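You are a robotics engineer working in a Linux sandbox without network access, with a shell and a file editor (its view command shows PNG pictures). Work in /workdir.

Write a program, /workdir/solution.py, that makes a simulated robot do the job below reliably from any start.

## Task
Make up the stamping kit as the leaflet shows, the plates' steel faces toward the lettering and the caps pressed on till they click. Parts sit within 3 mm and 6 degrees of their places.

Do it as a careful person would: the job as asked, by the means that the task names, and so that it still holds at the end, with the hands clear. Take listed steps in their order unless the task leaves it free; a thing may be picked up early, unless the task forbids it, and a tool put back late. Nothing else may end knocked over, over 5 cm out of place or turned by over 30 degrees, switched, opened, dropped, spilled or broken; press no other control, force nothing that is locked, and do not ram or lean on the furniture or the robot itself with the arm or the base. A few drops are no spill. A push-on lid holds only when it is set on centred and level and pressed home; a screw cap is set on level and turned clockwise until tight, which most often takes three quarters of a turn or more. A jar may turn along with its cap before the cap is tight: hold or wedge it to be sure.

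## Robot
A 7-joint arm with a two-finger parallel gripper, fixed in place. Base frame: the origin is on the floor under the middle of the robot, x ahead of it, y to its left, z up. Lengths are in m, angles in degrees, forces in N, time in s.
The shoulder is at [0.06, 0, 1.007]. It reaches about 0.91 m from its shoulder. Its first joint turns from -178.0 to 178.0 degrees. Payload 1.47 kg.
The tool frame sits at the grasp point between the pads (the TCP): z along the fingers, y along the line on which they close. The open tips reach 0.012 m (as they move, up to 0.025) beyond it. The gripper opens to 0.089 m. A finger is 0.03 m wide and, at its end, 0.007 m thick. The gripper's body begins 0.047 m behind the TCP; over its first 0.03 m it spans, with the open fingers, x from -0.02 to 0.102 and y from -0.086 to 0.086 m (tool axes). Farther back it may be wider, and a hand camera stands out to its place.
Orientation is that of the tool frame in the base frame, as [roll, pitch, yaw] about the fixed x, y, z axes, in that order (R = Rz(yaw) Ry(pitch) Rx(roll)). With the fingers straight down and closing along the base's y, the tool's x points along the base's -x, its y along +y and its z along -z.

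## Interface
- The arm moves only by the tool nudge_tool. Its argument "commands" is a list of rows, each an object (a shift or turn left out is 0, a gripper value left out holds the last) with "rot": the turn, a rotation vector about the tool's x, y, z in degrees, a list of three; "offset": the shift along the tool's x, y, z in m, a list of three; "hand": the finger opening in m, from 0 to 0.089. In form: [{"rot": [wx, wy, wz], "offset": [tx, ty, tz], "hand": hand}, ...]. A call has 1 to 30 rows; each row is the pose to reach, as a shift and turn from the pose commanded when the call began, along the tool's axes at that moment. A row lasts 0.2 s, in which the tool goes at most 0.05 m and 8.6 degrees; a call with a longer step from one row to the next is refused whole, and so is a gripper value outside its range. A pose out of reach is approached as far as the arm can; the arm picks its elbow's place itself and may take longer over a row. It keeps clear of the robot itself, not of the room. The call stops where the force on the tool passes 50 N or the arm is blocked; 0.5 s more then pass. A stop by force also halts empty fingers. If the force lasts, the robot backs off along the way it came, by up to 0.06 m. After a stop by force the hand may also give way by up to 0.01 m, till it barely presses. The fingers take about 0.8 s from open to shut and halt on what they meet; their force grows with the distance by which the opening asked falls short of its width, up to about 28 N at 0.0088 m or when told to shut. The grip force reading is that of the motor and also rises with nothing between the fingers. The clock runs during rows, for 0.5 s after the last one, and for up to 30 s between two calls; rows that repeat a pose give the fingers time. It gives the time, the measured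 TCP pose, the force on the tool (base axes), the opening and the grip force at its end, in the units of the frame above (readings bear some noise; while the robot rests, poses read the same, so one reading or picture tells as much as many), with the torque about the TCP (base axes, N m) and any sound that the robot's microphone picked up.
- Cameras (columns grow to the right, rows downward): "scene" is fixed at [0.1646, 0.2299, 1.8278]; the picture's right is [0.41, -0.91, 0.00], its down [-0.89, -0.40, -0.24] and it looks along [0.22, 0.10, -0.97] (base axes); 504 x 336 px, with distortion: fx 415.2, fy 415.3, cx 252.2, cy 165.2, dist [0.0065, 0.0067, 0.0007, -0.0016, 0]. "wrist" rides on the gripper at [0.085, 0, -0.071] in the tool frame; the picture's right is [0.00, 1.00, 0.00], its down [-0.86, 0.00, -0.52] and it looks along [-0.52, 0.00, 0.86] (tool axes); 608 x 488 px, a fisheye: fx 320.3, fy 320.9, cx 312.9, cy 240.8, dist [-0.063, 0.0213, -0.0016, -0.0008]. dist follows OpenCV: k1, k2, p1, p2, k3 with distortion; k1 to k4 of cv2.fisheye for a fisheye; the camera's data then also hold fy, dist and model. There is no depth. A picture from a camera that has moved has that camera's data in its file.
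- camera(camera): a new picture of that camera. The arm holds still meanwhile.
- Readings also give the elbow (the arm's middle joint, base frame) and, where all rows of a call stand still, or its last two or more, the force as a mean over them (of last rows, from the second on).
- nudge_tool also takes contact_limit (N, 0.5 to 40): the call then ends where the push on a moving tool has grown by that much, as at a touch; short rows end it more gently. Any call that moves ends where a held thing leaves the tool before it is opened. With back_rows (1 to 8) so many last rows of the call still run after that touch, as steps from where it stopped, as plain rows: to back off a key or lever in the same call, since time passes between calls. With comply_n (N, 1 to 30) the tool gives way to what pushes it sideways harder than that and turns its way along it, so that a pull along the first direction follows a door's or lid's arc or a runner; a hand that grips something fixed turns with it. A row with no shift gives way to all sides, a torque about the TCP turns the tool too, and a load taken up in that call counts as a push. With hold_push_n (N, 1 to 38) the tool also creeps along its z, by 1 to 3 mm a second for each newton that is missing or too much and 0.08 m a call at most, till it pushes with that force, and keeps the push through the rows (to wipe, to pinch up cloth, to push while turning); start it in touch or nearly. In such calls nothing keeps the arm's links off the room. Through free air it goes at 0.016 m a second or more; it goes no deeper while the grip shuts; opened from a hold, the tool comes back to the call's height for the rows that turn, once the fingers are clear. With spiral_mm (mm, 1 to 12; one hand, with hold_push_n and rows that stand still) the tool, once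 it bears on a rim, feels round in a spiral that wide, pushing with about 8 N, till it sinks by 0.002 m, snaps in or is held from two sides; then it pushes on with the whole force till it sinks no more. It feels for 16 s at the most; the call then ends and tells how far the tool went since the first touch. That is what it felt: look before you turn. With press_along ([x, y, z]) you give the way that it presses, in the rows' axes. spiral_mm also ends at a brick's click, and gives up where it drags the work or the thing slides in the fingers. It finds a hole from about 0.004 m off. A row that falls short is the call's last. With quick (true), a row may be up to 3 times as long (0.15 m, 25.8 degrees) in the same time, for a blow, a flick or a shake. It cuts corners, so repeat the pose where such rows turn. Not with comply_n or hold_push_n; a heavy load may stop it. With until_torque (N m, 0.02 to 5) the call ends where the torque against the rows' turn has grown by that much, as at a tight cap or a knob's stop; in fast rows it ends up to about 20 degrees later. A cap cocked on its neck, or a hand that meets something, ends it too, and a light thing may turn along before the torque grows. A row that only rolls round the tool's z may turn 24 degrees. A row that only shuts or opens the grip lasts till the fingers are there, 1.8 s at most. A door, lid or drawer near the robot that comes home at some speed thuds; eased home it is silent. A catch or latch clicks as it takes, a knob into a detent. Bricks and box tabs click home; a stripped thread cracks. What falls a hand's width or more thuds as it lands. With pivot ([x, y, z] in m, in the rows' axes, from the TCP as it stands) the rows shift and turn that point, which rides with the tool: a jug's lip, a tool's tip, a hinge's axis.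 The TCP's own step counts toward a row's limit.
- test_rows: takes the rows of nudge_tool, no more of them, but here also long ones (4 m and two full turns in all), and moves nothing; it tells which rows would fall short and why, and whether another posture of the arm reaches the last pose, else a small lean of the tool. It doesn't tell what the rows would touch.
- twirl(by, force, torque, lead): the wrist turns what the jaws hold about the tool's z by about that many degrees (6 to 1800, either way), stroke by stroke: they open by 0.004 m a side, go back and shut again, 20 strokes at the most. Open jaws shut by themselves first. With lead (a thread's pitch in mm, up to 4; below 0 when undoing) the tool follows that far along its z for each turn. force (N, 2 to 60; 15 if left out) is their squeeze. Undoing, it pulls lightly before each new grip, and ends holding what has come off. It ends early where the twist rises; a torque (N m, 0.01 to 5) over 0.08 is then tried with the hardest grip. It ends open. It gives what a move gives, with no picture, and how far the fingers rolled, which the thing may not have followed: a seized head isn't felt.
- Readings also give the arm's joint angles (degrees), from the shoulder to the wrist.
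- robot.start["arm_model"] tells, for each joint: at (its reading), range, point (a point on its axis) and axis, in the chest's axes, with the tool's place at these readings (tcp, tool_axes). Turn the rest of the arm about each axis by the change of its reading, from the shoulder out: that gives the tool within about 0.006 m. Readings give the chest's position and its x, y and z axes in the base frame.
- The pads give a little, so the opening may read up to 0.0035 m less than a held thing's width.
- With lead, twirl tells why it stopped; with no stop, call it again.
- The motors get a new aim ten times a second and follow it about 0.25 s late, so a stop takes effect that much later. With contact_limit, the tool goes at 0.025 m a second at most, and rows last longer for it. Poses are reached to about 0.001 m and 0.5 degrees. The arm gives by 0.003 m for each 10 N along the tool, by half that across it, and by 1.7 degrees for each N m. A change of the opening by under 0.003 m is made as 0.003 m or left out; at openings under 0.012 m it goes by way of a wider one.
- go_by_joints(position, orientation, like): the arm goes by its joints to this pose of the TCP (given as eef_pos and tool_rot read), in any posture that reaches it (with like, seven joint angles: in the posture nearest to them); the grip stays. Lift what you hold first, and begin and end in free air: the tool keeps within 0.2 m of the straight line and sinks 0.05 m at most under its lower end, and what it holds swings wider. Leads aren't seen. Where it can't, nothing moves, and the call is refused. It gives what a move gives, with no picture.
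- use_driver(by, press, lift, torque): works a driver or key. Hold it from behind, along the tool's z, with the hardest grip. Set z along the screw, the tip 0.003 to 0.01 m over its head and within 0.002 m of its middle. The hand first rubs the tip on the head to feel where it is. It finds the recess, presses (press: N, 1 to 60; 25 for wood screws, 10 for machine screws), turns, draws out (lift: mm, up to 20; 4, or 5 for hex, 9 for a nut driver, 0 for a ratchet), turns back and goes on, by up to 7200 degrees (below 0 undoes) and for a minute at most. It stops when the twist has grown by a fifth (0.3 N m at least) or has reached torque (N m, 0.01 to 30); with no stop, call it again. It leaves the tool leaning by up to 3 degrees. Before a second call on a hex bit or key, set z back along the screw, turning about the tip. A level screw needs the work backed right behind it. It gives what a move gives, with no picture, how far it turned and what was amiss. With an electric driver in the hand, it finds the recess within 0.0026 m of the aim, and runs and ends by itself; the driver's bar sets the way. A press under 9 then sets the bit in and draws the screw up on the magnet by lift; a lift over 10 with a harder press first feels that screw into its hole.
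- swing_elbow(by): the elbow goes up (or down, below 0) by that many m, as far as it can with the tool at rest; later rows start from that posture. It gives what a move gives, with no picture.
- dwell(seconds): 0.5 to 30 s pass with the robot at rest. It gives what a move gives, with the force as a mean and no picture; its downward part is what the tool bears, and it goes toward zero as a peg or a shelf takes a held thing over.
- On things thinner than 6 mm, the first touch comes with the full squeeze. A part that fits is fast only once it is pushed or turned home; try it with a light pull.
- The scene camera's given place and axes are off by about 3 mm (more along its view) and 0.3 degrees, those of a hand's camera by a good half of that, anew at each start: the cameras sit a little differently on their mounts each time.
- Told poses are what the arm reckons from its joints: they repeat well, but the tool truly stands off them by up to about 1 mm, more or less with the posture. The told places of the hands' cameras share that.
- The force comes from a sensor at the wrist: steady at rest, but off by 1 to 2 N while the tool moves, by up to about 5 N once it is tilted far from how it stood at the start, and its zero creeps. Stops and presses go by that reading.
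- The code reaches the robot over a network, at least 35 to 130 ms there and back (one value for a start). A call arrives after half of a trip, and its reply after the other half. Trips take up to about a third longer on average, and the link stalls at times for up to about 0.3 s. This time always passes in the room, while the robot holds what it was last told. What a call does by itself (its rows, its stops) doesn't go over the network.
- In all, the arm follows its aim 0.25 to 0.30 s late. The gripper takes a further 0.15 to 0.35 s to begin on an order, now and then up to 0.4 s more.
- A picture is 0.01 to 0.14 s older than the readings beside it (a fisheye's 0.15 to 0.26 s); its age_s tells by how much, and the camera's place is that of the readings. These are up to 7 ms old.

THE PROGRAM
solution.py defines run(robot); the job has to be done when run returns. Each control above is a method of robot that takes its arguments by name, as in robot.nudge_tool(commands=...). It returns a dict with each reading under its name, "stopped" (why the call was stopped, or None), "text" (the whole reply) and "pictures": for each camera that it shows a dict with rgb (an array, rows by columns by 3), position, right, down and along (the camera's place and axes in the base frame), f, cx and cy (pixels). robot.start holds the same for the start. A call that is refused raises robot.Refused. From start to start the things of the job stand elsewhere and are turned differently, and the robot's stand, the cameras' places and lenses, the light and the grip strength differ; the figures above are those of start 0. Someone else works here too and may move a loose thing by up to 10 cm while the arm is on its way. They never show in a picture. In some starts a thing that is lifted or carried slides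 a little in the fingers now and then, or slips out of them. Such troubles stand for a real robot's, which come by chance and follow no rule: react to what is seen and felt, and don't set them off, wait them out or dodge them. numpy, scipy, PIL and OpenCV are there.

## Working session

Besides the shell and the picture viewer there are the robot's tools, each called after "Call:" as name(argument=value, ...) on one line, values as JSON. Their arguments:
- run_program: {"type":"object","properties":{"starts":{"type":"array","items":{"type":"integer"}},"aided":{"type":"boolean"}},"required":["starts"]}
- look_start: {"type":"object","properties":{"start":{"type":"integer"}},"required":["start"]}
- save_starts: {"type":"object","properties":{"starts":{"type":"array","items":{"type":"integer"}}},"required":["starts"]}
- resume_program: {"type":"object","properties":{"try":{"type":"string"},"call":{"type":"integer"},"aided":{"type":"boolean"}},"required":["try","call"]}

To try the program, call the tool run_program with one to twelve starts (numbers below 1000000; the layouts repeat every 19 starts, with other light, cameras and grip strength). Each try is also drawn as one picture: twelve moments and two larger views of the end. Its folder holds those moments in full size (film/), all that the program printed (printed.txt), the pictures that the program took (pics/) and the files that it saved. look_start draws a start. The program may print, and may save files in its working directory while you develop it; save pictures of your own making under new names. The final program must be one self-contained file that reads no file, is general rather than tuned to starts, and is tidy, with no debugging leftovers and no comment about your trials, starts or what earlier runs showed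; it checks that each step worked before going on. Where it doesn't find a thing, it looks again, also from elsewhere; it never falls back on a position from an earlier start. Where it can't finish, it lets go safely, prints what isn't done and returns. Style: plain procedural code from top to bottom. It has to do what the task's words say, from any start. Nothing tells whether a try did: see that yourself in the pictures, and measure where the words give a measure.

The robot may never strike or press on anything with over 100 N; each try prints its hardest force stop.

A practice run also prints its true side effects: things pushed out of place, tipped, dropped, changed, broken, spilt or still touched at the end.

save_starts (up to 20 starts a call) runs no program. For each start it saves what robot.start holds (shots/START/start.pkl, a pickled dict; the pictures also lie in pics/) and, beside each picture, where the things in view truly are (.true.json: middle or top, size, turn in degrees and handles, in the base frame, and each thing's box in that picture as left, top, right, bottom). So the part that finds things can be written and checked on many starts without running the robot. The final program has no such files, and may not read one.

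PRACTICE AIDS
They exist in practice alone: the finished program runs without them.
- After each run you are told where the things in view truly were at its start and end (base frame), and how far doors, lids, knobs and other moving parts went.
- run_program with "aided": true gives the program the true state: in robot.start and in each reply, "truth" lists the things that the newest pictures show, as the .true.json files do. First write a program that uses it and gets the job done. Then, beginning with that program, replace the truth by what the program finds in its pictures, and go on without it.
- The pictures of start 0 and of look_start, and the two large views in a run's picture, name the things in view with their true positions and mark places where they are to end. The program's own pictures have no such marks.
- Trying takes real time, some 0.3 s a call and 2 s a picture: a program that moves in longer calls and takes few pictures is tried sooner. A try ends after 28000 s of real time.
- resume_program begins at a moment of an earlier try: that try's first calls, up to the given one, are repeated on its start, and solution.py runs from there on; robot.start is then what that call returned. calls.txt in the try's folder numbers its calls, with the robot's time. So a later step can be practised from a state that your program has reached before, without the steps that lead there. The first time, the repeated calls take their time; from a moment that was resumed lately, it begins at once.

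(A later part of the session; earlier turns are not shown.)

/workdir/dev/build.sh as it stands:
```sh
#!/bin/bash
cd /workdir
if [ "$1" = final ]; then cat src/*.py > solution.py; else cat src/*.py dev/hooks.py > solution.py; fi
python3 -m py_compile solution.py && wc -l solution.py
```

```bash
cd /workdir; cat src/c_find.py
```

```text
# ---------------------------------------------------------------- finding things

def best_match(things):
    return max(things, key=lambda thing: thing["match"])


def frame_on(axis):
    side = unit(np.cross(axis, [0.6, 0.8, 0.0]) if abs(axis[2]) > 0.999 else np.cross(UP, axis))
    return np.array([np.cross(side, axis), side, axis]).T


def blob_centre(views, colour, guess):
    """The point where the lines of sight to the patch of that colour nearest to the guess meet."""
    offsets = np.array([(a, b) for a in range(-8, 9) for b in range(-8, 9) if a * a + b * b <= 64]) * 0.003
    for _ in range(6):
        normal, pull = 0.02 * np.eye(3), np.zeros(3)
        for view in views:
            across = frame_on(unit(guess - view["eye"]))[:, :2]
            pixels = project(view, guess + offsets @ across.T)
            weight = sample(view["is"][colour], pixels) * sample(view["free"], pixels)
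            normal += weight.mean() * across @ across.T
            pull += across @ (weight @ offsets) / len(weight)
        guess = guess + np.linalg.solve(normal, pull)
    return guess


def is_inverted(cap, views, others):
    """Whether the views show a cap's mouth, dark inside a bright rim, at the end that is taken for its top."""
    votes = 0.0
    for view in views:
        facing = unit(view["eye"] - cap["p"]) @ cap["R"][:, 2]
        rings = placed(cap, np.array([ring(r, np.sign(facing) * cap["size"][2] / 2) for r in (0.003, 0.008, 0.012, 0.0145, 0.0168)]))
        pixels = project(view, rings)
        if abs(facing) > 0.27 and sample(view["free"], pixels).min() > 0.99 and not hidden(rings[2], view["eye"], others).any():
            inside, rim = np.split(sample(view["image"], pixels)[..., 0] + 1, [4])
            votes += facing * (0.6 - inside.mean() / np.median(rim) + 1.5 * inside.std() / inside.mean())
    return votes > 0


def pose_round(kind, colour, guess, views, others):
    """Fits a round part that may stand, lie, lean or be upside down near the guess."""
    centre = blob_centre(views, colour, guess)
    scale = 0.2 / min(np.linalg.norm(view["eye"] - centre) for view in views)
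    axes = [UP, -UP] + [turn("yz", [tilt, h]) @ UP for tilt, step in ((90, 45), (45, 60)) for h in range(0, 360, step)]
    tries = []
    for axis in axes if kind != "cap" else axes[:1] + axes[2:6] + axes[10:]:
        part = new_part(kind, colour, centre, frame_on(axis))
        part["p"] = centre + axis * {"polish": 0.013, "barrel": 0.005}.get(kind, 0)
        tries.append(fit(part, views, [0.006] * 3 + [20, 20, 0], [round(r * scale) + 2 for r in (9, 6, 3)], others))
    tries.sort(key=lambda part: -part["match"])
    tries = [fit(part, views, [0.006] * 3 + [20, 20, 0], (5, 4, 3, 2, 2), others) for part in tries[:5]]
    best = best_match(tries)
    for part in tries:
        for end in (UP, -UP):
            if angle(part["R"][:, 2], end) < 25:
                level = fit(dict(part, R=frame_on(end)), views, [0.006] * 3 + [0] * 3, (3, 2, 2), others)
                level["match"] += 0.15 if angle(part["R"][:, 2], end) < 11 else 0.04
                best = best_match([best, level])
    if kind == "cap":
        best["R"] = frame_on(np.copysign(1, best["R"][2, 2]) * best["R"][:, 2])
        best["R"] = frame_on(-best["R"][:, 2]) if is_inverted(best, views, others) else best["R"]
    return best


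def likeness(part, points, frames, views, others=()):
    """For poses of a flat part, how much of it the views show there, less what they show of the ground through it."""
    spots = combinations(np.linspace(-0.45, 0.45, 6), [0], (-0.42, -0.2, 0.03, 0.24, 0.43)).T * part["size"]
    cloud, total = points[:, None] + spots @ frames.transpose(0, 2, 1), 0.0
    for view in views:
        pixels, side = project(view, cloud), np.sum(unit(view["eye"] - points) * frames[:, :, 1], 1)
        own, steel, ground, caddy = (sample(view["is"][name], pixels) for name in (part["colour"], "steel", "ground", "caddy"))
        shiny = (side[:, None] < 0) & (spots[:, 2] < part["size"][2] / 2 - BAND) & (part["kind"] == "plate")
        visible = sample(view["free"], pixels) * ~hidden(cloud.reshape(-1, 3), view["eye"], others).reshape(own.shape)
        fitting = np.where(shiny, 0.4 * steel - own, 1.5 * own - 0.4 * steel) - ground - caddy
        total += abs(side) * np.mean(visible * fitting - 0.25 * (1 - visible), 1)
    return total / len(views)


def search_flat(part, seeds, views):
    """The pose of a flat part that may lie or lean in any way at one of the seeds, by narrowing down random tries."""
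    random = np.random.default_rng(0)
    frames = Rotation.from_quat(random.normal(size=(24000, 4))).as_matrix()
    points = random.choice(seeds, 24000) + (frames @ (random.uniform(-0.6, 0.6, (24000, 3, 1)) * part["size"][:, None]))[..., 0]
    for spread in np.geomspace(1, 0.1, 9):
        points[:, 2] = np.maximum(points[:, 2], world["table"] + abs(frames[:, 2]) @ part["size"] / 2)
        best = np.repeat(np.argsort(-likeness(part, points, frames, views))[:int(20 + 200 * spread)], 30)
        steps = random.normal(size=(len(best), 6)) * spread * (np.arange(len(best)) % 30 > 0)[:, None]
        points, frames = points[best] + 0.009 * steps[:, :3], frames[best] @ Rotation.from_rotvec(0.2 * steps[:, 3:]).as_matrix()
    return dict(part, p=points[0], R=frames[0])


def pose_flat(part, seeds, views, others):
    """Fits a plate or the scraper where it is thought to be or else at the seeds, and tells its sides apart."""
    found = fit(part, views, [0.005, 0.005, 0.003, 3, 2, 5], (7, 5, 3, 2, 2), others)
    if found["match"] < 0.6:
        other = fit(search_flat(part, seeds, views), views, [0.004] * 3 + [4] * 3, (5, 3, 2, 2), others)
        found = other if other["match"] > found["match"] + 0.08 else found
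    frames = found["R"] @ FLIPS
    scores = likeness(part, np.tile(found["p"], (4, 1)), frames, views, others)
    scores += 0.02 * frames[:, 2, 2] + 0.002 * np.sum(frames * part["R"], (1, 2))
    return dict(found, R=frames[scores.argmax()])


def floor_plan(views, height, colours):
    """For each cell of a level grid, how surely the views show each of the colours there."""
    cells = np.dstack([GRID, np.full(GRID.shape[:2], height)])
    sums, count = {name: 0.0 for name in colours}, 0.0
    for view in views:
        pixels = project(view, cells)
        weight = sample(view["free"], pixels) * np.clip(unit(view["eye"] - cells)[..., 2] - 0.35, 0, 1)
        count = count + weight
        for name in colours:
            sums[name] = sums[name] + weight * sample(view["is"][name], pixels)
    return {name: np.float32(total / (count + 0.05)) for name, total in sums.items()}


def best_fits(plan, zones, yaws, count=1):
    """The places and yaws at which a pattern of weighted rectangles (x0, x1, y0, y1, weight) suits the plan best."""
    span, scores, found = np.arange(-62, 63) * CELL, [], []
    for yaw in yaws:
        x, y = np.moveaxis(np.dstack(np.meshgrid(span, span, indexing="ij")) @ turn("z", yaw)[:2, :2], 2, 0)
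        kernel = 0.0
        for x0, x1, y0, y1, weight in zones:
            inside = (x >= x0) & (x <= x1) & (y >= y0) & (y <= y1)
            kernel = kernel + weight * inside / inside.sum()
        scores.append(cv2.filter2D(plan, -1, np.float32(kernel), borderType=cv2.BORDER_CONSTANT))
    scores = np.array(scores)
    for _ in range(count):
        k, i, j = np.unravel_index(scores.argmax(), scores.shape)
        found.append((GRID[i, j], yaws[k]))
        scores[:, np.linalg.norm(GRID - GRID[i, j], axis=2) < 0.08] = -np.inf
    return found


def find_caddy(views, table):
    x, y, z = CADDY / 2
    plan = floor_plan(views, table + z, ["caddy"])["caddy"]
    centre, yaw = best_fits(plan, [(-x, x, -y, y, 1.7), (-x - 0.02, x + 0.02, -y - 0.02, y + 0.02, -1)], range(0, 180, 4))[0]
    return best_match(fit(new_caddy([*centre, table + z], turn("z", yaw + flip)), views, [0.02, 0.02, 0.01, 0, 0, 5],
                          (10, 7, 5, 3, 2, 2), world["set"].values()) for flip in (0, 180))


def find_leaflet(views):
    """The leaflet, found by the white margin along its foot; it faces the robot."""
    x, plan = LEAFLET[0] / 2, floor_plan(views, world["table"], ["white", "ground", "caddy"])
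    zones = [(-x, x, 0, 0.016, 1), (-x, x, -0.02, 0, -1), (-x - 0.04, -x, -0.01, 0.03, -0.3), (x, x + 0.04, -0.01, 0.03, -0.3)]
    near = np.linalg.norm(GRID - world["caddy"]["p"][:2], axis=2) < 0.6
    yaws, tries = bearing(world["caddy"]["p"]) + np.arange(-160, -19, 3), []
    for place, yaw in best_fits((plan["white"] - plan["ground"] - plan["caddy"]) * near, zones, yaws, 6):
        R = turn("xz", [-LEAFLET_LEAN, yaw])
        sheet = box([*place, world["table"]] + R[:, 2] * LEAFLET[2] / 2, R, LEAFLET, "white")
        tries.append(fit(sheet, views, [0.01, 0.01, 0.01, 1, 2, 3], (12, 8, 5, 3)))
        if tries[-1]["match"] > 0.7:
            break
    return best_match(tries)


def blank_leaflet(views):
    """Takes the leaflet with its printed parts out of the views."""
    rim = placed(world["leaflet"], np.array([(x, 0, z) for x in np.linspace(-0.52, 0.52, 9) for z in (-0.5, 0.52)]) * LEAFLET)
    for view in views:
        cv2.fillConvexPoly(view["free"], cv2.convexHull(project(view, rim).round().astype(np.int32)), 0)


def find_mats(views):
    """Finds the two flat mats, where the table is bare, and boxes round the other lavender things: heaps of cloth."""
    plan = floor_plan(views, world["table"] + MAT / 2, ["table", "mat"])
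    world.update(mats=[], heaps=[], bare=plan["table"] + plan["mat"])
    cover = (1 - plan["table"]) * cv2.dilate(np.float32(plan["mat"] > 0.3), np.ones((13, 13)))
    cover[spacing(world["caddy"], GRID) < 0] = 0
    for size in MATS:
        x, y, z = size / 2
        centre, yaw = best_fits(cover, [(-x, x, -y, y, 2), (-x - 0.016, x + 0.016, -y - 0.016, y + 0.016, -1.3)], range(0, 180, 3))[0]
        mat = best_match(fit(box([*centre, world["table"] + z], turn("z", yaw + more), size, "mat"), views,
                             [0.01, 0.01, 0, 0, 0, 3], (7, 4, 2, 2), [world["caddy"]]) for more in (0, 90))
        world["mats"].append(mat)
        cover[spacing(mat, GRID) < 0.02] = 0
    count, label = cv2.connectedComponents(np.uint8(cover * plan["mat"] > 0.2))
    for cells in (GRID[label == k] for k in range(1, count)):
        if len(cells) * CELL ** 2 > 0.004:
            centre, size, yaw = cv2.minAreaRect(np.float32(cells))
            world["heaps"].append(block([*centre, world["table"]], turn("z", yaw), [*np.add(size, 0.01), 0.12]))


def find_walls(views):
    """For each cell of the grid, its distance from the nearest wall."""
    plan = floor_plan(views, world["table"], ["white", "grey"])
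    solid = cv2.morphologyEx(np.uint8(plan["white"] + plan["grey"] > 0.7), cv2.MORPH_OPEN, np.ones((18, 18)))
    solid[np.linalg.norm(GRID - arm["shoulder"][:2], axis=2) < 0.45] = 0
    return np.minimum(cv2.distanceTransform(1 - solid, cv2.DIST_L2, 5) * CELL, 1.0)


def best_views(views, point, others, count):
    """The nearest views in which the point is in plain sight."""
    def remoteness(view):
        pixels = project(view, point + corners(np.full(3, 0.02)))
        blocked = 1 - sample(view["free"], pixels).mean() + hidden(point[None], view["eye"], others)[0]
        return np.linalg.norm(view["eye"] - point) + 0.5 * blocked
    return sorted(views, key=remoteness)[:count]


def credit(part):
    """How sure a fitted part is: well matched, seen enough, resting on something, and not where close looks found little."""
    rest = ground(part["p"][:2]) + CADDY[2] * (part["kind"] in FLAT or spacing(world["caddy"], part["p"][:2]) < 0.01)
    off = max(world["table"] - foot(part), foot(part) - rest) - 0.008 * (1 + (part["kind"] in FLAT))
    doubts = sum(name == name_of(part) and np.linalg.norm(p - part["p"]) < 0.03 for name, p in world["doubts"])
    return part["match"] * min(1, 0.3 + part["seen"] / 80) - np.clip(25 * off, 0, 1) - 0.12 * doubts


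def is_double(part, but=None):
    """Whether a known part fills the place of this one already. Flat parts may lie face to face, and a cap may cover a head."""
    nested = FLAT if part["kind"] in FLAT else ["head"] * int(part["kind"] == "cap" and foot(part) > world["table"] + CADDY[2])
    return any(np.linalg.norm(part["p"] - other["p"]) < 0.018 for other in known_parts() if other is not but and other["kind"] not in nested)


def patches(views, colour, height):
    """The places at that height where a colour stands out from what is round it, the strongest first."""
    plan = floor_plan(views, world["table"] + height, [colour])[colour]
    score = cv2.GaussianBlur(plan, (0, 0), 1.5) - cv2.GaussianBlur(plan, (0, 0), 8)
    score[np.min([spacing(thing, GRID) for thing in world["mats"] + [world["caddy"]]], 0) > 0.3] = 0
    score[(world["walls"] < 0.03) | (np.linalg.norm(GRID - arm["shoulder"][:2], axis=2) < 0.2)] = 0
    score[spacing(world["leaflet"], GRID) < -0.005] = 0
    score[spacing(world["caddy"], GRID) < -0.012] *= 0.5
    for other in known_parts():
        score[spacing(other, GRID) < 0.003] = 0
    while True:
        guess = np.r_[GRID[np.unravel_index(score.argmax(), score.shape)], world["table"] + height]
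        yield guess, score.max()
        score[np.linalg.norm(GRID - guess[:2], axis=2) < 0.025] = 0


def find_flat(views, kind, colour):
    """The plate or scraper of that colour; if it stands in the rack, it is found by its upper edge."""
    x, _, z = FLAT[kind] / 2
    tops = floor_plan(views, world["table"] + MAT + 2 * z - 0.004, [colour])[colour]
    yaws = bearing(world["leaflet"]["R"][:, 0]) + np.arange(-90, 90, 6)
    centre, yaw = best_fits(tops, [(-x, x, -0.004, 0.004, 1.5), (-x - 0.02, x + 0.02, -0.016, 0.016, -1)], yaws)[0]
    seeds = [guess for height in (0.004, 0.03, 0.065) for guess, _ in islice(patches(views, colour, height), 3)]
    standing = new_part(kind, colour, [*centre, world["table"] + MAT + z], turn("z", yaw))
    return pose_flat(standing, seeds, views, known_parts() + [world["caddy"]])


def find_round(views, kind, colour, count):
    """Fits round parts to the strongest patches of their colour, till that many are sure."""
    found, others = [], known_parts() + [world["caddy"]]
    for guess, strength in islice(patches(views, colour, 0.022), count + 4 + len(world["doubts"])):
        if strength > 0.08 and sum(credit(part) > 0.6 for part in found) < count:
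            found.append(pose_round(kind, colour, guess, best_views(views, guess, others, 3), others))
    return found


def read_fixtures(views, table):
    """Finds the caddy on a table of about that height, then the leaflet and the walls."""
    caddy = find_caddy(views, table)
    if caddy["match"] < 0.35 - 0.007 * len(world["set"]):       # the parts that are set fill its holes
        return False
    move_caddy(caddy)
    if not world["surveys"]:
        world["table"] = caddy["p"][2] - CADDY[2] / 2
    world["leaflet"] = find_leaflet(views)
    blank_leaflet(views)
    world["walls"] = find_walls(views)
    return world["leaflet"]["match"] > 0.35


def read_parts(views):
    """Finds the parts that are not yet set, and the rack that the flat ones stand in."""
    wanted = [step[:2] for k, step in enumerate(KIT) if k not in world["set"]]
    earlier, world["parts"] = world["parts"], []
    for name in sorted(set(wanted), key=lambda name: (name[0] in ROUND, wanted.index(name))):
        found = [find_flat(views, *name)] if name[0] in FLAT else find_round(views, *name, wanted.count(name))
        others = known_parts() + [world["caddy"]]
        found += [fit(part, best_views(views, part["p"], others, 3), [0.002] * 3 + [3, 3, 0], (4, 2, 2), others)
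                  for part in earlier if name_of(part) == name]
        for part in sorted(found, key=credit, reverse=True):
            if name in wanted and credit(part) > 0.2 and not is_double(part):
                world["parts"].append(part)
                wanted.remove(name)
    slots = [block([*part["p"][:2], world["table"] + MAT + RACK[2] / 2], turn("z", bearing(part["R"][:, 0])), RACK)
             for part in world["parts"] if part["kind"] in FLAT and spacing(world["mats"][0], part["p"][:2]) < 0
             and tilt(part) < 15 and foot(part) < world["table"] + MAT + 0.009]
    world["rack"] = slots + [old for old in world["rack"] if all(spacing(slot, old["p"][:2]) > 0 for slot in slots)]


def move_caddy(caddy):
    """Takes the caddy's new pose, and carries the parts that are set in it along."""
    for part in world["set"].values():
        part["p"] = placed(caddy, (part["p"] - world["caddy"]["p"]) @ world["caddy"]["R"])
        part["R"] = caddy["R"] @ world["caddy"]["R"].T @ part["R"]
    world["caddy"] = caddy
```

```bash
cd /workdir; cat src/d_plan.py
```

```text
# ---------------------------------------------------------------- planning

# A plan: its cost, the grasp (position, frame, opening, width), and the tool's last position (None: in the caddy) and frame.
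NO_PLAN = (np.inf, None, None, None)


def read_arm_model(start):
    model, axes, origin = start["arm_model"], np.array(start["chest axes"]), np.array(start["chest position"])
    arm.update(rest=np.array(model["at"]), pivots=model["point"] @ axes + origin, axes=unit(model["axis"] @ axes),
               rest_p=model["tcp"] @ axes + origin, rest_R=(model["tool_axes"] @ axes).T)
    arm["shoulder"] = arm["pivots"][1]


def forward(joints):
    """Tool positions and frames for rows of joint angles, with each joint's pivot and axis."""
    R, shift, pivots, axes = np.tile(np.eye(3), (len(joints), 1, 1)), 0.0, [], []
    for pivot, axis, change in zip(arm["pivots"], arm["axes"], np.radians(joints - arm["rest"]).T):
        pivots.append(R @ pivot + shift)
        axes.append(R @ axis)
        R = R @ Rotation.from_rotvec(change[:, None] * axis).as_matrix()
        shift = pivots[-1] - R @ pivot
    return R @ arm["rest_p"] + shift, R @ arm["rest_R"], np.stack(pivots, 1), np.stack(axes, 1)


def postures(points, frames):
    """Joint angles with the elbow up for tool poses, and their strain: infinite where a pose is out of reach."""
    swing = bearing(points - 0.27 * frames[:, :, 2] - arm["shoulder"])
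    heading = bearing(frames[:, :, 0] - frames[:, 2:, 0] * frames[:, :, 2] / (frames[:, 2:, 2] - 1))
    joints = np.tile([0.0, 0, 0, 100, 0, 80, 0], (len(points), 1))
    joints[:, 0], joints[:, 6] = swing, (swing - heading + 180) % 360 - 180
    for _ in range(14):
        p, R, pivots, axes = forward(joints)
        miss = np.c_[points - p, 0.3 * Rotation.from_matrix(frames @ R.transpose(0, 2, 1)).as_rotvec()]
        slopes = np.concatenate([np.cross(axes, p[:, None] - pivots), 0.3 * axes], 2)
        slopes[:, 2] = 0
        step = np.degrees(np.linalg.solve(slopes @ slopes.transpose(0, 2, 1) + 1e-4 * np.eye(7), slopes @ miss[..., None]))[..., 0]
        joints += step / np.maximum(1, abs(step).max(1, keepdims=True) / 20)
    joints[:, 6] = (joints[:, 6] + 180) % 360 - 180
    room = np.minimum(joints - JOINTS[0], JOINTS[1] - joints)
    reached = (room.min(1) > 0) & (np.linalg.norm(miss, axis=1) < 0.001) & (pivots[:, 5, 2] > world["table"] + 0.14)
    for missed_p, missed_R in world["missed"]:
        reached &= (np.linalg.norm(points - missed_p, axis=1) > 0.06) | (np.linalg.norm(turn_between(missed_R, frames), axis=1) > 15)
    awkward = np.maximum(40 - joints[:, 5], abs(joints[:, 4]) - 80).clip(0, 40) ** 2 / 160     # the wrist is straight or turned over
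    return joints, np.where(reached, 3 * np.exp(-abs(room) / 10).sum(1) + abs(joints[:, 6]) / 300 + awkward, np.inf)


def skin(thing, pitch):
    """Points on the faces of a thing's box, in slanted rows so that no thin plate fits between them."""
    steps = np.maximum(np.ceil(thing["size"] / pitch), 2).astype(int)
    points = combinations(*[np.linspace(-0.5, 0.5, count + 1) for count in steps]).T
    inner = abs(points) < 0.499
    points += 2 * inner * (np.sum(inner * points, 1, keepdims=True) - points) / steps
    return placed(thing, points[~inner.all(1)] * thing["size"])


def hand_points(gap):
    pieces = finger_blocks(gap) + [block(p, np.eye(3), size) for p, size in HAND]
    return np.vstack([skin(piece, 0.008 + 0.11 * max(0, -piece["p"][2])) for piece in pieces])


def distance(thing, points):
    """Signed distance of points from a thing."""
    local = (points - thing["p"]) @ thing["R"]
    if thing.get("kind") in ROUND:
        radial = np.hypot(local[:, 0], local[:, 1])
        excess = [np.c_[radial - ends[:, 0].max(), abs(local[:, 2] - (ends[0, 2] + ends[-1, 2]) / 2) - np.ptp(ends[:, 2]) / 2]
                  for ends, _ in thing["sections"]]
    else:
        excess = [abs(local) - thing["size"] / 2]
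    return np.min([np.linalg.norm(np.maximum(e, 0), axis=1) + np.minimum(e.max(1), 0) for e in excess], 0)


def solids(but=None):
    """Everything that stands on the table, except the flat mats."""
    things = known_parts() + world["rack"] + world["heaps"] + [world["caddy"], world["leaflet"]]
    return [thing for thing in things if thing is not but]


def ground(places):
    """The height of the table or the mat at places (x, y)."""
    return world["table"] + MAT * np.any([spacing(mat, places) < 0.002 for mat in world["mats"]], 0)


def cell_of(places):
    index = np.round((places[..., :2] - GRID[0, 0]) / CELL).astype(int)
    return tuple(np.moveaxis(np.clip(index, 0, np.array(GRID.shape[:2]) - 1), -1, 0))


def clearances(points, frames, shape, things):
    """For each tool pose, how far the shape's points stay from the table, the walls, the mats and each of the things."""
    cloud = points[:, None] + shape @ frames.transpose(0, 2, 1)
    gaps = [cloud[..., 2].min(1) - world["table"], world["walls"][cell_of(cloud)].min(1) - 0.02]
    for thing in world["mats"] + things:
        reach = abs(thing["R"]) @ thing["size"] / 2 + 0.03
        near = abs(cloud[..., 2] - thing["p"][2]) < reach[2]
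        near[near] = (abs(cloud[near][:, :2] - thing["p"][:2]) < reach[:2]).all(1)
        gap = np.full(near.shape, 0.05)
        gap[near] = distance(thing, cloud[near]) - 0.008 * (thing is world["leaflet"])
        gaps.append(gap.min(1))
    return np.array(gaps).T


def judge(points, frames, gap, things, least=0.001, backs=(0, 0.02, 0.045)):
    """The cost of bringing the hand to each pose along its fingers: infinite where it would touch or not reach."""
    shape, cost = hand_points(gap), np.full(len(points), np.inf)
    able = np.flatnonzero(points[:, 2] + (frames[:, 2] @ shape.T).min(1) > world["table"] + least)
    if len(able):
        cost[able] = postures(points[able], frames[able])[1]
    able = np.flatnonzero(cost < np.inf)
    for chunk in (able[k:k + 200] for k in range(0, len(able), 200)):
        gaps = np.min([clearances(points[chunk] - back * frames[chunk, :, 2], frames[chunk], shape, things) for back in backs], 0)
        risk = 12 * np.exp(-np.maximum(gaps - least, 0) / 0.004)
        risk[:, 0] *= 0.4
        risk[:, 2:2 + len(world["mats"])] *= 0.4
        cost[chunk] += np.where(gaps.min(1) > least, risk.sum(1), np.inf)
    for p, R in world["failed"]:
        cost += 7 * (np.linalg.norm(points - p, axis=1) < 0.005) * (angle(frames[:, :, 2], R[:, 2]) < 6) * (abs(frames[:, :, 1] @ R[:, 1]) > 0.95)
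    return cost


def plan_seating(part, seat):
    """The plan that takes an upright round part straight to its seat."""
    _, _, tip, width = SEATING[part["kind"]]
    lean, higher, spin = combinations((0, 8, -8, 16, -16, 24, -24), (0, 0.002, 0.004), range(0, 360, 10))
    frames = tool_frame(spin, lean)
    points = (tip + higher - part["size"][2] / 2)[:, None] * UP - TIP * frames[:, :, 2]
    give = judge(placed(seat, points), seat["R"] @ frames, width + 0.009, solids(part)) + abs(lean) / 2 + higher / 0.0005
    ends = np.repeat(np.arange(0, len(give), 36) + give.reshape(-1, 36).argmin(1), 36)
    best = NO_PLAN
    for spare, worry in SPARES:
        cost = judge(placed(part, points), part["R"] @ frames, width + spare, solids(part)) + give[ends] + worry
        k = cost.argmin()
        if cost[k] < best[0]:
            grasp = (placed(part, points[k]), part["R"] @ frames[k], width + spare, width)
            best = (cost[k], grasp, None, seat["R"] @ frames[ends[k]])
    return best


def spot_costs(part, places, cramped):
    """What speaks against leaving a part at places (x, y), given the cost of a cramped one.

    Only what lies between the big things is surely table."""
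    known = world["mats"] + world["heaps"] + [world["caddy"], world["leaflet"]]
    hull = cv2.convexHull(np.float32(np.vstack([placed(thing, corners(thing["size"]))[:, :2] for thing in known])))
    inside = np.array([cv2.pointPolygonTest(hull, place, True) > 0.015 for place in places.tolist()])
    sideways, backward = ((places - world["leaflet"]["p"][:2]) @ turn("z", bearing(world["leaflet"]["R"][:, 0]))[:2, :2]).T
    behind = (backward > -0.08) & (abs(sideways) < LEAFLET[0] / 2 + 0.02)
    room = np.min([spacing(thing, places) for thing in solids(part) + world["shunned"]], 0) - 0.03 * (part["kind"] in FLAT)
    edge = np.min([abs(spacing(mat, places)) for mat in world["mats"]], 0)
    cost = 30 * np.exp(-room / 0.02) + 20 * np.exp(-edge / 0.012) + 4 * (1 - cv2.blur(world["bare"], (9, 9))[cell_of(places)])
    cost += 3 * np.linalg.norm(places - part["p"][:2], axis=1) + ((np.linalg.norm(places - arm["shoulder"][:2], axis=1) - 0.5) / 0.12) ** 2
    return np.where(inside & ~behind, cost + np.where((room < 0.03) | (edge < 0.02), cramped, 0), np.inf)


def free_spots(part):
    """The best places to put a part down, with their cost."""
    places, order = GRID[::4, ::4].reshape(-1, 2), []
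    cost = spot_costs(part, places, np.inf)
    for k in np.argsort(cost):
        if len(order) < 40 and cost[k] < np.inf and all(np.linalg.norm(places[k] - places[j]) > 0.02 for j in order):
            order.append(k)
    return places[order], cost[order]


def round_holds(part):
    """Ways to hold a round part, by a waist or by its ends."""
    ways = []
    for height, width in WAISTS[part["kind"]]:
        lean, side, depth = combinations(np.arange(-180, 180, 7.5), np.arange(-2, 3) * 0.004, (0.004, 0.008))
        ways.append((width, height - part["size"][2] / 2, tool_frame(0, lean), side, depth, 3 * (width < 0.02)))
    end, side, depth = combinations((90, -90), np.arange(-3, 4) * 0.004, (0.004, 0.008))
    ways.append((part["size"][2], 0, turn("x", end[:, None]) @ tool_frame(0), side, depth, 8))
    for width, height, frames, side, depth, cost in ways:
        offsets = height * UP - side[:, None] * frames[:, :, 0] - (tip_reach(width) - depth)[:, None] * frames[:, :, 2]
        yield width, frames, offsets, cost + (side / 0.006) ** 2 + (0.008 - depth) / 0.002


def by_edges(part, width):
    return (part["kind"] in FLAT) & (width > 2 * part["size"][1])


def flat_holds(part):
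    """Ways to hold a flat part: by its faces from any edge, or across two edges with the tips level with the far face."""
    half, leans = part["size"] / 2, (0, 10, -10, 20, -20, 32, -32, 45, -45, 58, -58)
    edge, along, depth, lean, spin = combinations((0, 90, 180, 270), (0, 0.4, -0.4, 0.8, -0.8), (0.022, 0.015, 0.008), leans, (0, 180))
    sides = turn("y", edge[:, None])
    frames = sides @ tool_frame(spin, lean)
    tips = (sides[:, :, 0] * along[:, None] + sides[:, :, 2]) * half - depth[:, None] * sides[:, :, 2]
    yield 2 * half[1], frames, tips - TIP * frames[:, :, 2], 8 * abs(along) + ((0.022 - depth) / 0.004) ** 2 + abs(lean) / 5
    face, along, lean, spin = combinations((90, -90), (0, 0.35, -0.35, 0.7, -0.7), leans, (0, 180))
    for width, sides in ((2 * half[2], turn("x", face[:, None])), (2 * half[0], turn("y", 90) @ turn("x", face[:, None]))):
        if width < WIDE:
            frames = sides @ tool_frame(spin, lean)
            tips = (sides[:, :, 0] * along[:, None] - 0.8 * sides[:, :, 2]) * half + PAD * np.sign(lean)[:, None] * frames[:, :, 0]
            yield width, frames, tips - tip_reach(width) * frames[:, :, 2], 8 + 8 * abs(along) + (lean / 22) ** 2


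def holds(part):
    """The ways to hold a part in which only the pads touch it: width, then tool frames and TCPs in its frame, and costs."""
    for width, frames, offsets, cost in flat_holds(part) if part["kind"] in FLAT else round_holds(part):
        cloud = offsets[:, None] + hand_points(width + 0.003) @ frames.transpose(0, 2, 1)
        free = np.array([distance(dict(part, p=np.zeros(3), R=np.eye(3)), points).min() > 0.0005 for points in cloud])
        yield width, frames[free], offsets[free], cost[free]


def plan_flat(part, k):
    """The plan that takes a flat part to its seat or a step toward it.

    Such steps are: laid on the free mat, stood on end in its slot, or let go there aslant so that it tips into the slot."""
    ways = list(holds(part))
    widths = np.concatenate([np.full(len(way[1]), way[0]) for way in ways])
    frames, offsets, worry = (np.concatenate([way[n] for way in ways]) for n in (1, 2, 3))

    def costs(thing, spare, wanted):
        cost, R = np.full(len(widths), np.inf), thing["R"] @ frames
        for width, *_ in ways:
            some = wanted & (widths == width) & (R[:, 2, 2] < -0.3)
            cost[some] = judge(placed(thing, offsets[some]), R[some], min(width + spare, WIDE), solids(part), 0.0005)
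        return cost

    faces = ~by_edges(part, widths)
    pinching = 25 * (faces & (costs(part, 0, faces) == np.inf))         # the shut fingers would hold a neighbour too
    takes = np.array([costs(part, spare, True) + more + worry + pinching for spare, more in SPARES])
    take = takes.min(0)
    ends = [seat_of(k, flip) for flip in FLIPS[:1 if part["kind"] == "plate" else 4]]
    gives = [costs(end, 0.009, take < np.inf) for end in ends]
    further = np.arange(len(ends)) * 2.0
    if np.min(take + gives) > 35:
        mat, size, slants = world["mats"][1], part["size"], np.array([25, -25, 40, -40])
        gives = [costs(end, 0.009, True) for end in ends]
        ends += [seat_of(k, turn("y", slant)) for slant in slants]
        gives += [costs(end, 0.009, faces) for end in ends[len(gives):]]
        further = np.r_[further, 35 + abs(slants) / 2]
        ends += [seat_of(k, turn("y", 90) @ flip) for flip in FLIPS]
        lying = turn("x", 90 * np.sign(part["R"][2, 1] + 1e-9))
        if all(spacing(mat, other["p"][:2]) > 0 for other in world["parts"] if other is not part):
            ends += [dict(part, p=mat["p"] + UP * (MAT + size[1]) / 2, R=turn("z", yaw) @ lying) for yaw in range(0, 360, 30)]
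        gives = np.array(gives + [costs(end, 0.009, True) for end in ends[len(gives):]])
        stable = np.arange(len(ends)) >= len(further)
        further = np.r_[further, np.full(stable.sum(), np.inf)]
        for _ in range(2):
            further[stable] = 25 + (gives[stable] + worry + (gives + further[:, None]).min(0)).min(1)
    total = take + gives + further[:, None]
    end, hold = np.unravel_index(total.argmin(), total.shape)
    opening = min(widths[hold] + SPARES[takes[:, hold].argmin()][0], WIDE)
    grasp = (placed(part, offsets[hold]), part["R"] @ frames[hold], opening, widths[hold])
    lies = abs(ends[end]["R"][2, 1]) > 0.5
    return total.min(), grasp, placed(ends[end], offsets[hold]) if lies else None, ends[end]["R"] @ frames[hold]


def put_leans(part, width, frames, offsets):
    """For each hold, the cost, the hand's lean and the TCP's height for putting the part down upright or else lying."""
    leans = np.arange(-60, 61, 3.75)
    ups = tool_frame(0, leans)[:, 2]
    vertical = ups @ frames.transpose(0, 2, 1)
    surface = np.vstack([points for points, _ in part["sections"]])
    resting = (vertical @ offsets[..., None])[..., 0] - (vertical @ surface.T).min(2)
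    fall = np.maximum(0.002 - (ups @ hand_points(width + 0.012).T).min(1) - resting, 0)
    tilts = angle(vertical, UP)
    cost = np.where(tilts < 12, (tilts / 5) ** 2, np.where(abs(tilts - 90) < 2, 40, np.inf))
    cost = np.where(fall < 0.007, cost + fall / 0.001 + (leans / 30) ** 2, np.inf)
    best = np.arange(len(cost)), cost.argmin(1)
    return cost[best], leans[best[1]], (resting + fall)[best]


def plan_putting(part, width, frame, offset):
    """Where to put a round part down from a hold; if it comes to lie, then so that it can be stood up from there."""
    (worry,), (lean,), (height,) = put_leans(part, width, frame[None], offset[None])
    spots, cost = free_spots(part)
    if not len(spots) or worry == np.inf:
        return np.inf, None, None
    index, heading = combinations(range(len(spots)), range(0, 360, 15))
    spots, frames = np.c_[spots, ground(spots)][index.astype(int)], tool_frame(heading, lean)
    poses = frames @ frame.T
    points = spots + poses @ offset * [1, 1, 0] + height * UP
    cost = cost[index.astype(int)] + judge(points, frames, width + 0.012, solids(part))
    if abs(poses[0, 2, 2]) < 0.5:
        nexts = [tool_frame(bearing(-np.sign(slant) * poses[:, :, 2]), slant) for slant in (58, -32)]
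        cost += np.min([judge(spots + 0.024 * UP - 0.02 * R[:, :, 2], R, 0.045, solids(part)) for R in nexts], 0).clip(0, 60)
    k = cost.argmin()
    return cost[k], points[k], frames[k]


def plan_staging(part):
    """The plan to put a round part down elsewhere: upright if the hand can turn that far, else lying."""
    options = []
    for width, frames, offsets, worry in holds(part):
        worry = worry + put_leans(part, width, frames, offsets)[0]
        hold, spin = combinations(np.flatnonzero(worry < np.inf), range(0, 360, 15))
        poses = part["R"] @ turn("z", spin[:, None])
        R = poses @ frames[hold.astype(int)]
        steep = (R[:, 2, 2] < -0.47) & (abs(R[:, 2, 1]) < 0.55)
        hold, R = hold[steep].astype(int), R[steep]
        points = part["p"] + (poses[steep] @ offsets[hold, :, None])[..., 0]
        for spare, more in SPARES:
            cost = judge(points, R, width + spare, solids(part)) + worry[hold] + more + 3 * (1 + R[:, 2, 2]) + 8 * R[:, 2, 1] ** 2
            options += [(cost[k], (points[k], R[k], width + spare, width), frames[hold[k]], offsets[hold[k]])
                        for k in np.argsort(cost)[:4] if cost[k] < np.inf]
    best = NO_PLAN
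    for cost, grasp, frame, offset in sorted(options, key=lambda option: option[0]):
        if cost + 15 < best[0]:
            worry, p, R = plan_putting(part, grasp[3], frame, offset)
            best = min(best, (cost + worry, grasp, p, R), key=lambda plan: plan[0])
    return best


def plan_round(part, k):
    direct = plan_seating(part, seat_of(k)) if tilt(part) < 7 else NO_PLAN
    staged = plan_staging(part) if direct[0] > 22 else NO_PLAN
    return direct if direct[0] < staged[0] + 5 else staged


def plan_drag(part):
    """For a part that can't be gripped as it lies: the cost, the tool pose that presses on it, and its way into the open."""
    along, across, heading, lean = combinations((0, 0.3, -0.3), (0, 0.3, -0.3), range(0, 360, 30), (0, 20, -20))
    spots = placed(part, np.c_[along, 0 * along, across] * part["size"] * (part["kind"] in FLAT))
    frames, things = tool_frame(heading, lean), solids(part)
    points = spots + (0.006 + min(part["size"] / 2 / (abs(part["R"][2]) + 1e-9))) * UP - TIP * frames[:, :, 2]
    presses = judge(points, frames, 0, things) + 10 * np.hypot(along, across) + abs(lean) / 5
    ways, best = np.vstack([ring(far, 0) for far in np.linspace(0, 0.22, 12)]), NO_PLAN
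    gaps = clearances(ways, np.tile(np.eye(3), (len(ways), 1, 1)), skin(part, 0.008), things)
    rubbing, places = 30 * ((np.minimum(gaps[0], 0) - gaps).max(1).clip(0) / 0.001) ** 2, (part["p"] + ways)[:, :2]
    ends = spot_costs(part, places, 15) + 400 * (np.linalg.norm(places - arm["shoulder"][:2], axis=1) - 0.58).clip(0)
    for k in np.argsort(presses)[:36:3]:
        cost = judge(points[k] + ways, np.tile(frames[k], (len(ways), 1, 1)), 0, things, backs=(0,)) + rubbing
        cost = np.maximum.accumulate(cost.reshape(12, -1)).ravel() + ends + presses[k]
        best = min(best, (cost.min(), points[k], frames[k], ways[cost.argmin()]), key=lambda plan: plan[0])
    return best


def plan_route(p, R, gap):
    """Way points from here to a pose: up, across by turning the joints evenly, and down. The first clear one, or the best."""
    shape = hand_points(gap)
    if arm["held"]:
        shape = np.vstack([shape, skin(arm["held"], 0.01)])
    ends, frames = np.array([arm["p"], p]), np.array([arm["R"], R])
    inward, things, best = unit((arm["shoulder"] - ends) * [1, 1, 0]), solids(), (-np.inf, None)
    enough = min(0.018, clearances(ends, frames, shape, things).min() - 0.001)
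    for height, pull in sorted(combinations(np.arange(0.075, 0.4, 0.03), (0, 0.04, 0.1, 0.18)).T.tolist(), key=sum):
        vias = ends.copy()
        vias[:, 2] = np.maximum(ends[:, 2], world["table"] + height - (frames[:, 2] @ shape.T).min(1))
        vias += inward * np.minimum(pull, np.linalg.norm((vias - arm["shoulder"])[:, :2], axis=1) - 0.38).clip(0)[:, None]
        joints, strain = postures(vias, frames)
        count = 2 + int(max(abs(joints[1] - joints[0]).max() / 5, np.linalg.norm(vias[1] - vias[0]) / 0.025))
        points, turns = forward(np.linspace(*joints, count))[:2]
        points[:, 2] = np.linspace(*vias[:, 2], count)
        points[[0, -1]], turns[[0, -1]] = vias, frames
        legs = np.linspace(ends, vias, 7)[1:]
        room = min(clearances(points, turns, shape, things).min() - 0.018,
                   clearances(legs.reshape(-1, 3), np.tile(frames, (6, 1, 1)), shape, things).min() - enough)
        room = min(room, 0) - 0.01 * (strain.sum() == np.inf)
        if room > best[0]:
            best = (room, (points, turns))
        if room == 0:
            break
    return best[1]
```

```bash
cd /workdir; dev/build.sh final; python3 -m pyflakes solution.py 2>&1 | head; awk 'length>130{c++} length>140{d++} END{print c, d}' solution.py; awk 'length>130{print FILENAME":"FNR": "length}' src/*.py; python3 - <<'E'
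import ast,collections,re
s=open('solution.py').read(); t=ast.parse(s)
names=[n.name for n in t.body if isinstance(n,ast.FunctionDef)]+[x.id for n in t.body if isinstance(n,ast.Assign) for x in n.targets if isinstance(x,ast.Name)]
for n in names:
    c=len(re.findall(r'\b'+n+r'\b',s))
    if c<2: print('unused',n)
for f in ast.walk(t):
    if isinstance(f,ast.FunctionDef):
        st={n.id for n in ast.walk(f) if isinstance(n,ast.Name) and isinstance(n.ctx,ast.Store)}|{a.arg for a in f.args.args}
        ld={n.id for n in ast.walk(f) if isinstance(n,ast.Name) and isinstance(n.ctx,ast.Load)}
        if st-ld-{'_'}: print(f.name,st-ld-{'_'})
print(collections.Counter(re.findall(r'world\["(\w+)"\]',s)))
print(collections.Counter(re.findall(r'arm\["(\w+)"\]',s)))
E
```

```text
1649 solution.py
python3.13: No module named pyflakes
15 2
src/b_see.py:198: 137
src/c_find.py:33: 133
src/c_find.py:174: 134
src/c_find.py:214: 141
src/d_plan.py:38: 131
src/d_plan.py:44: 133
src/d_plan.py:45: 133
src/d_plan.py:119: 146
src/d_plan.py:153: 139
src/d_plan.py:187: 135
src/d_plan.py:196: 131
src/e_move.py:127: 136
src/f_job.py:12: 132
src/f_job.py:135: 132
src/f_job.py:391: 135
unused run
Counter({'caddy': 32, 'table': 27, 'set': 24, 'parts': 17, 'leaflet': 10, 'mats': 10, 'stale': 8, 'mount': 5, 'heaps': 3, 'doubts': 3, 'walls': 3, 'surveys': 3, 'rack': 3, 'missed': 2, 'failed': 2, 'shunned': 2, 'unsure': 2, 'bare': 1})
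Counter({'held': 40, 'p': 29, 'R': 24, 'shoulder': 12, 'gap': 5, 'clicked': 4, 'width': 4, 'taken': 4, 'robot': 4, 'pivots': 2, 'stopped': 2, 'axes': 1, 'rest': 1, 'rest_p': 1, 'rest_R': 1, 'force': 1})
```

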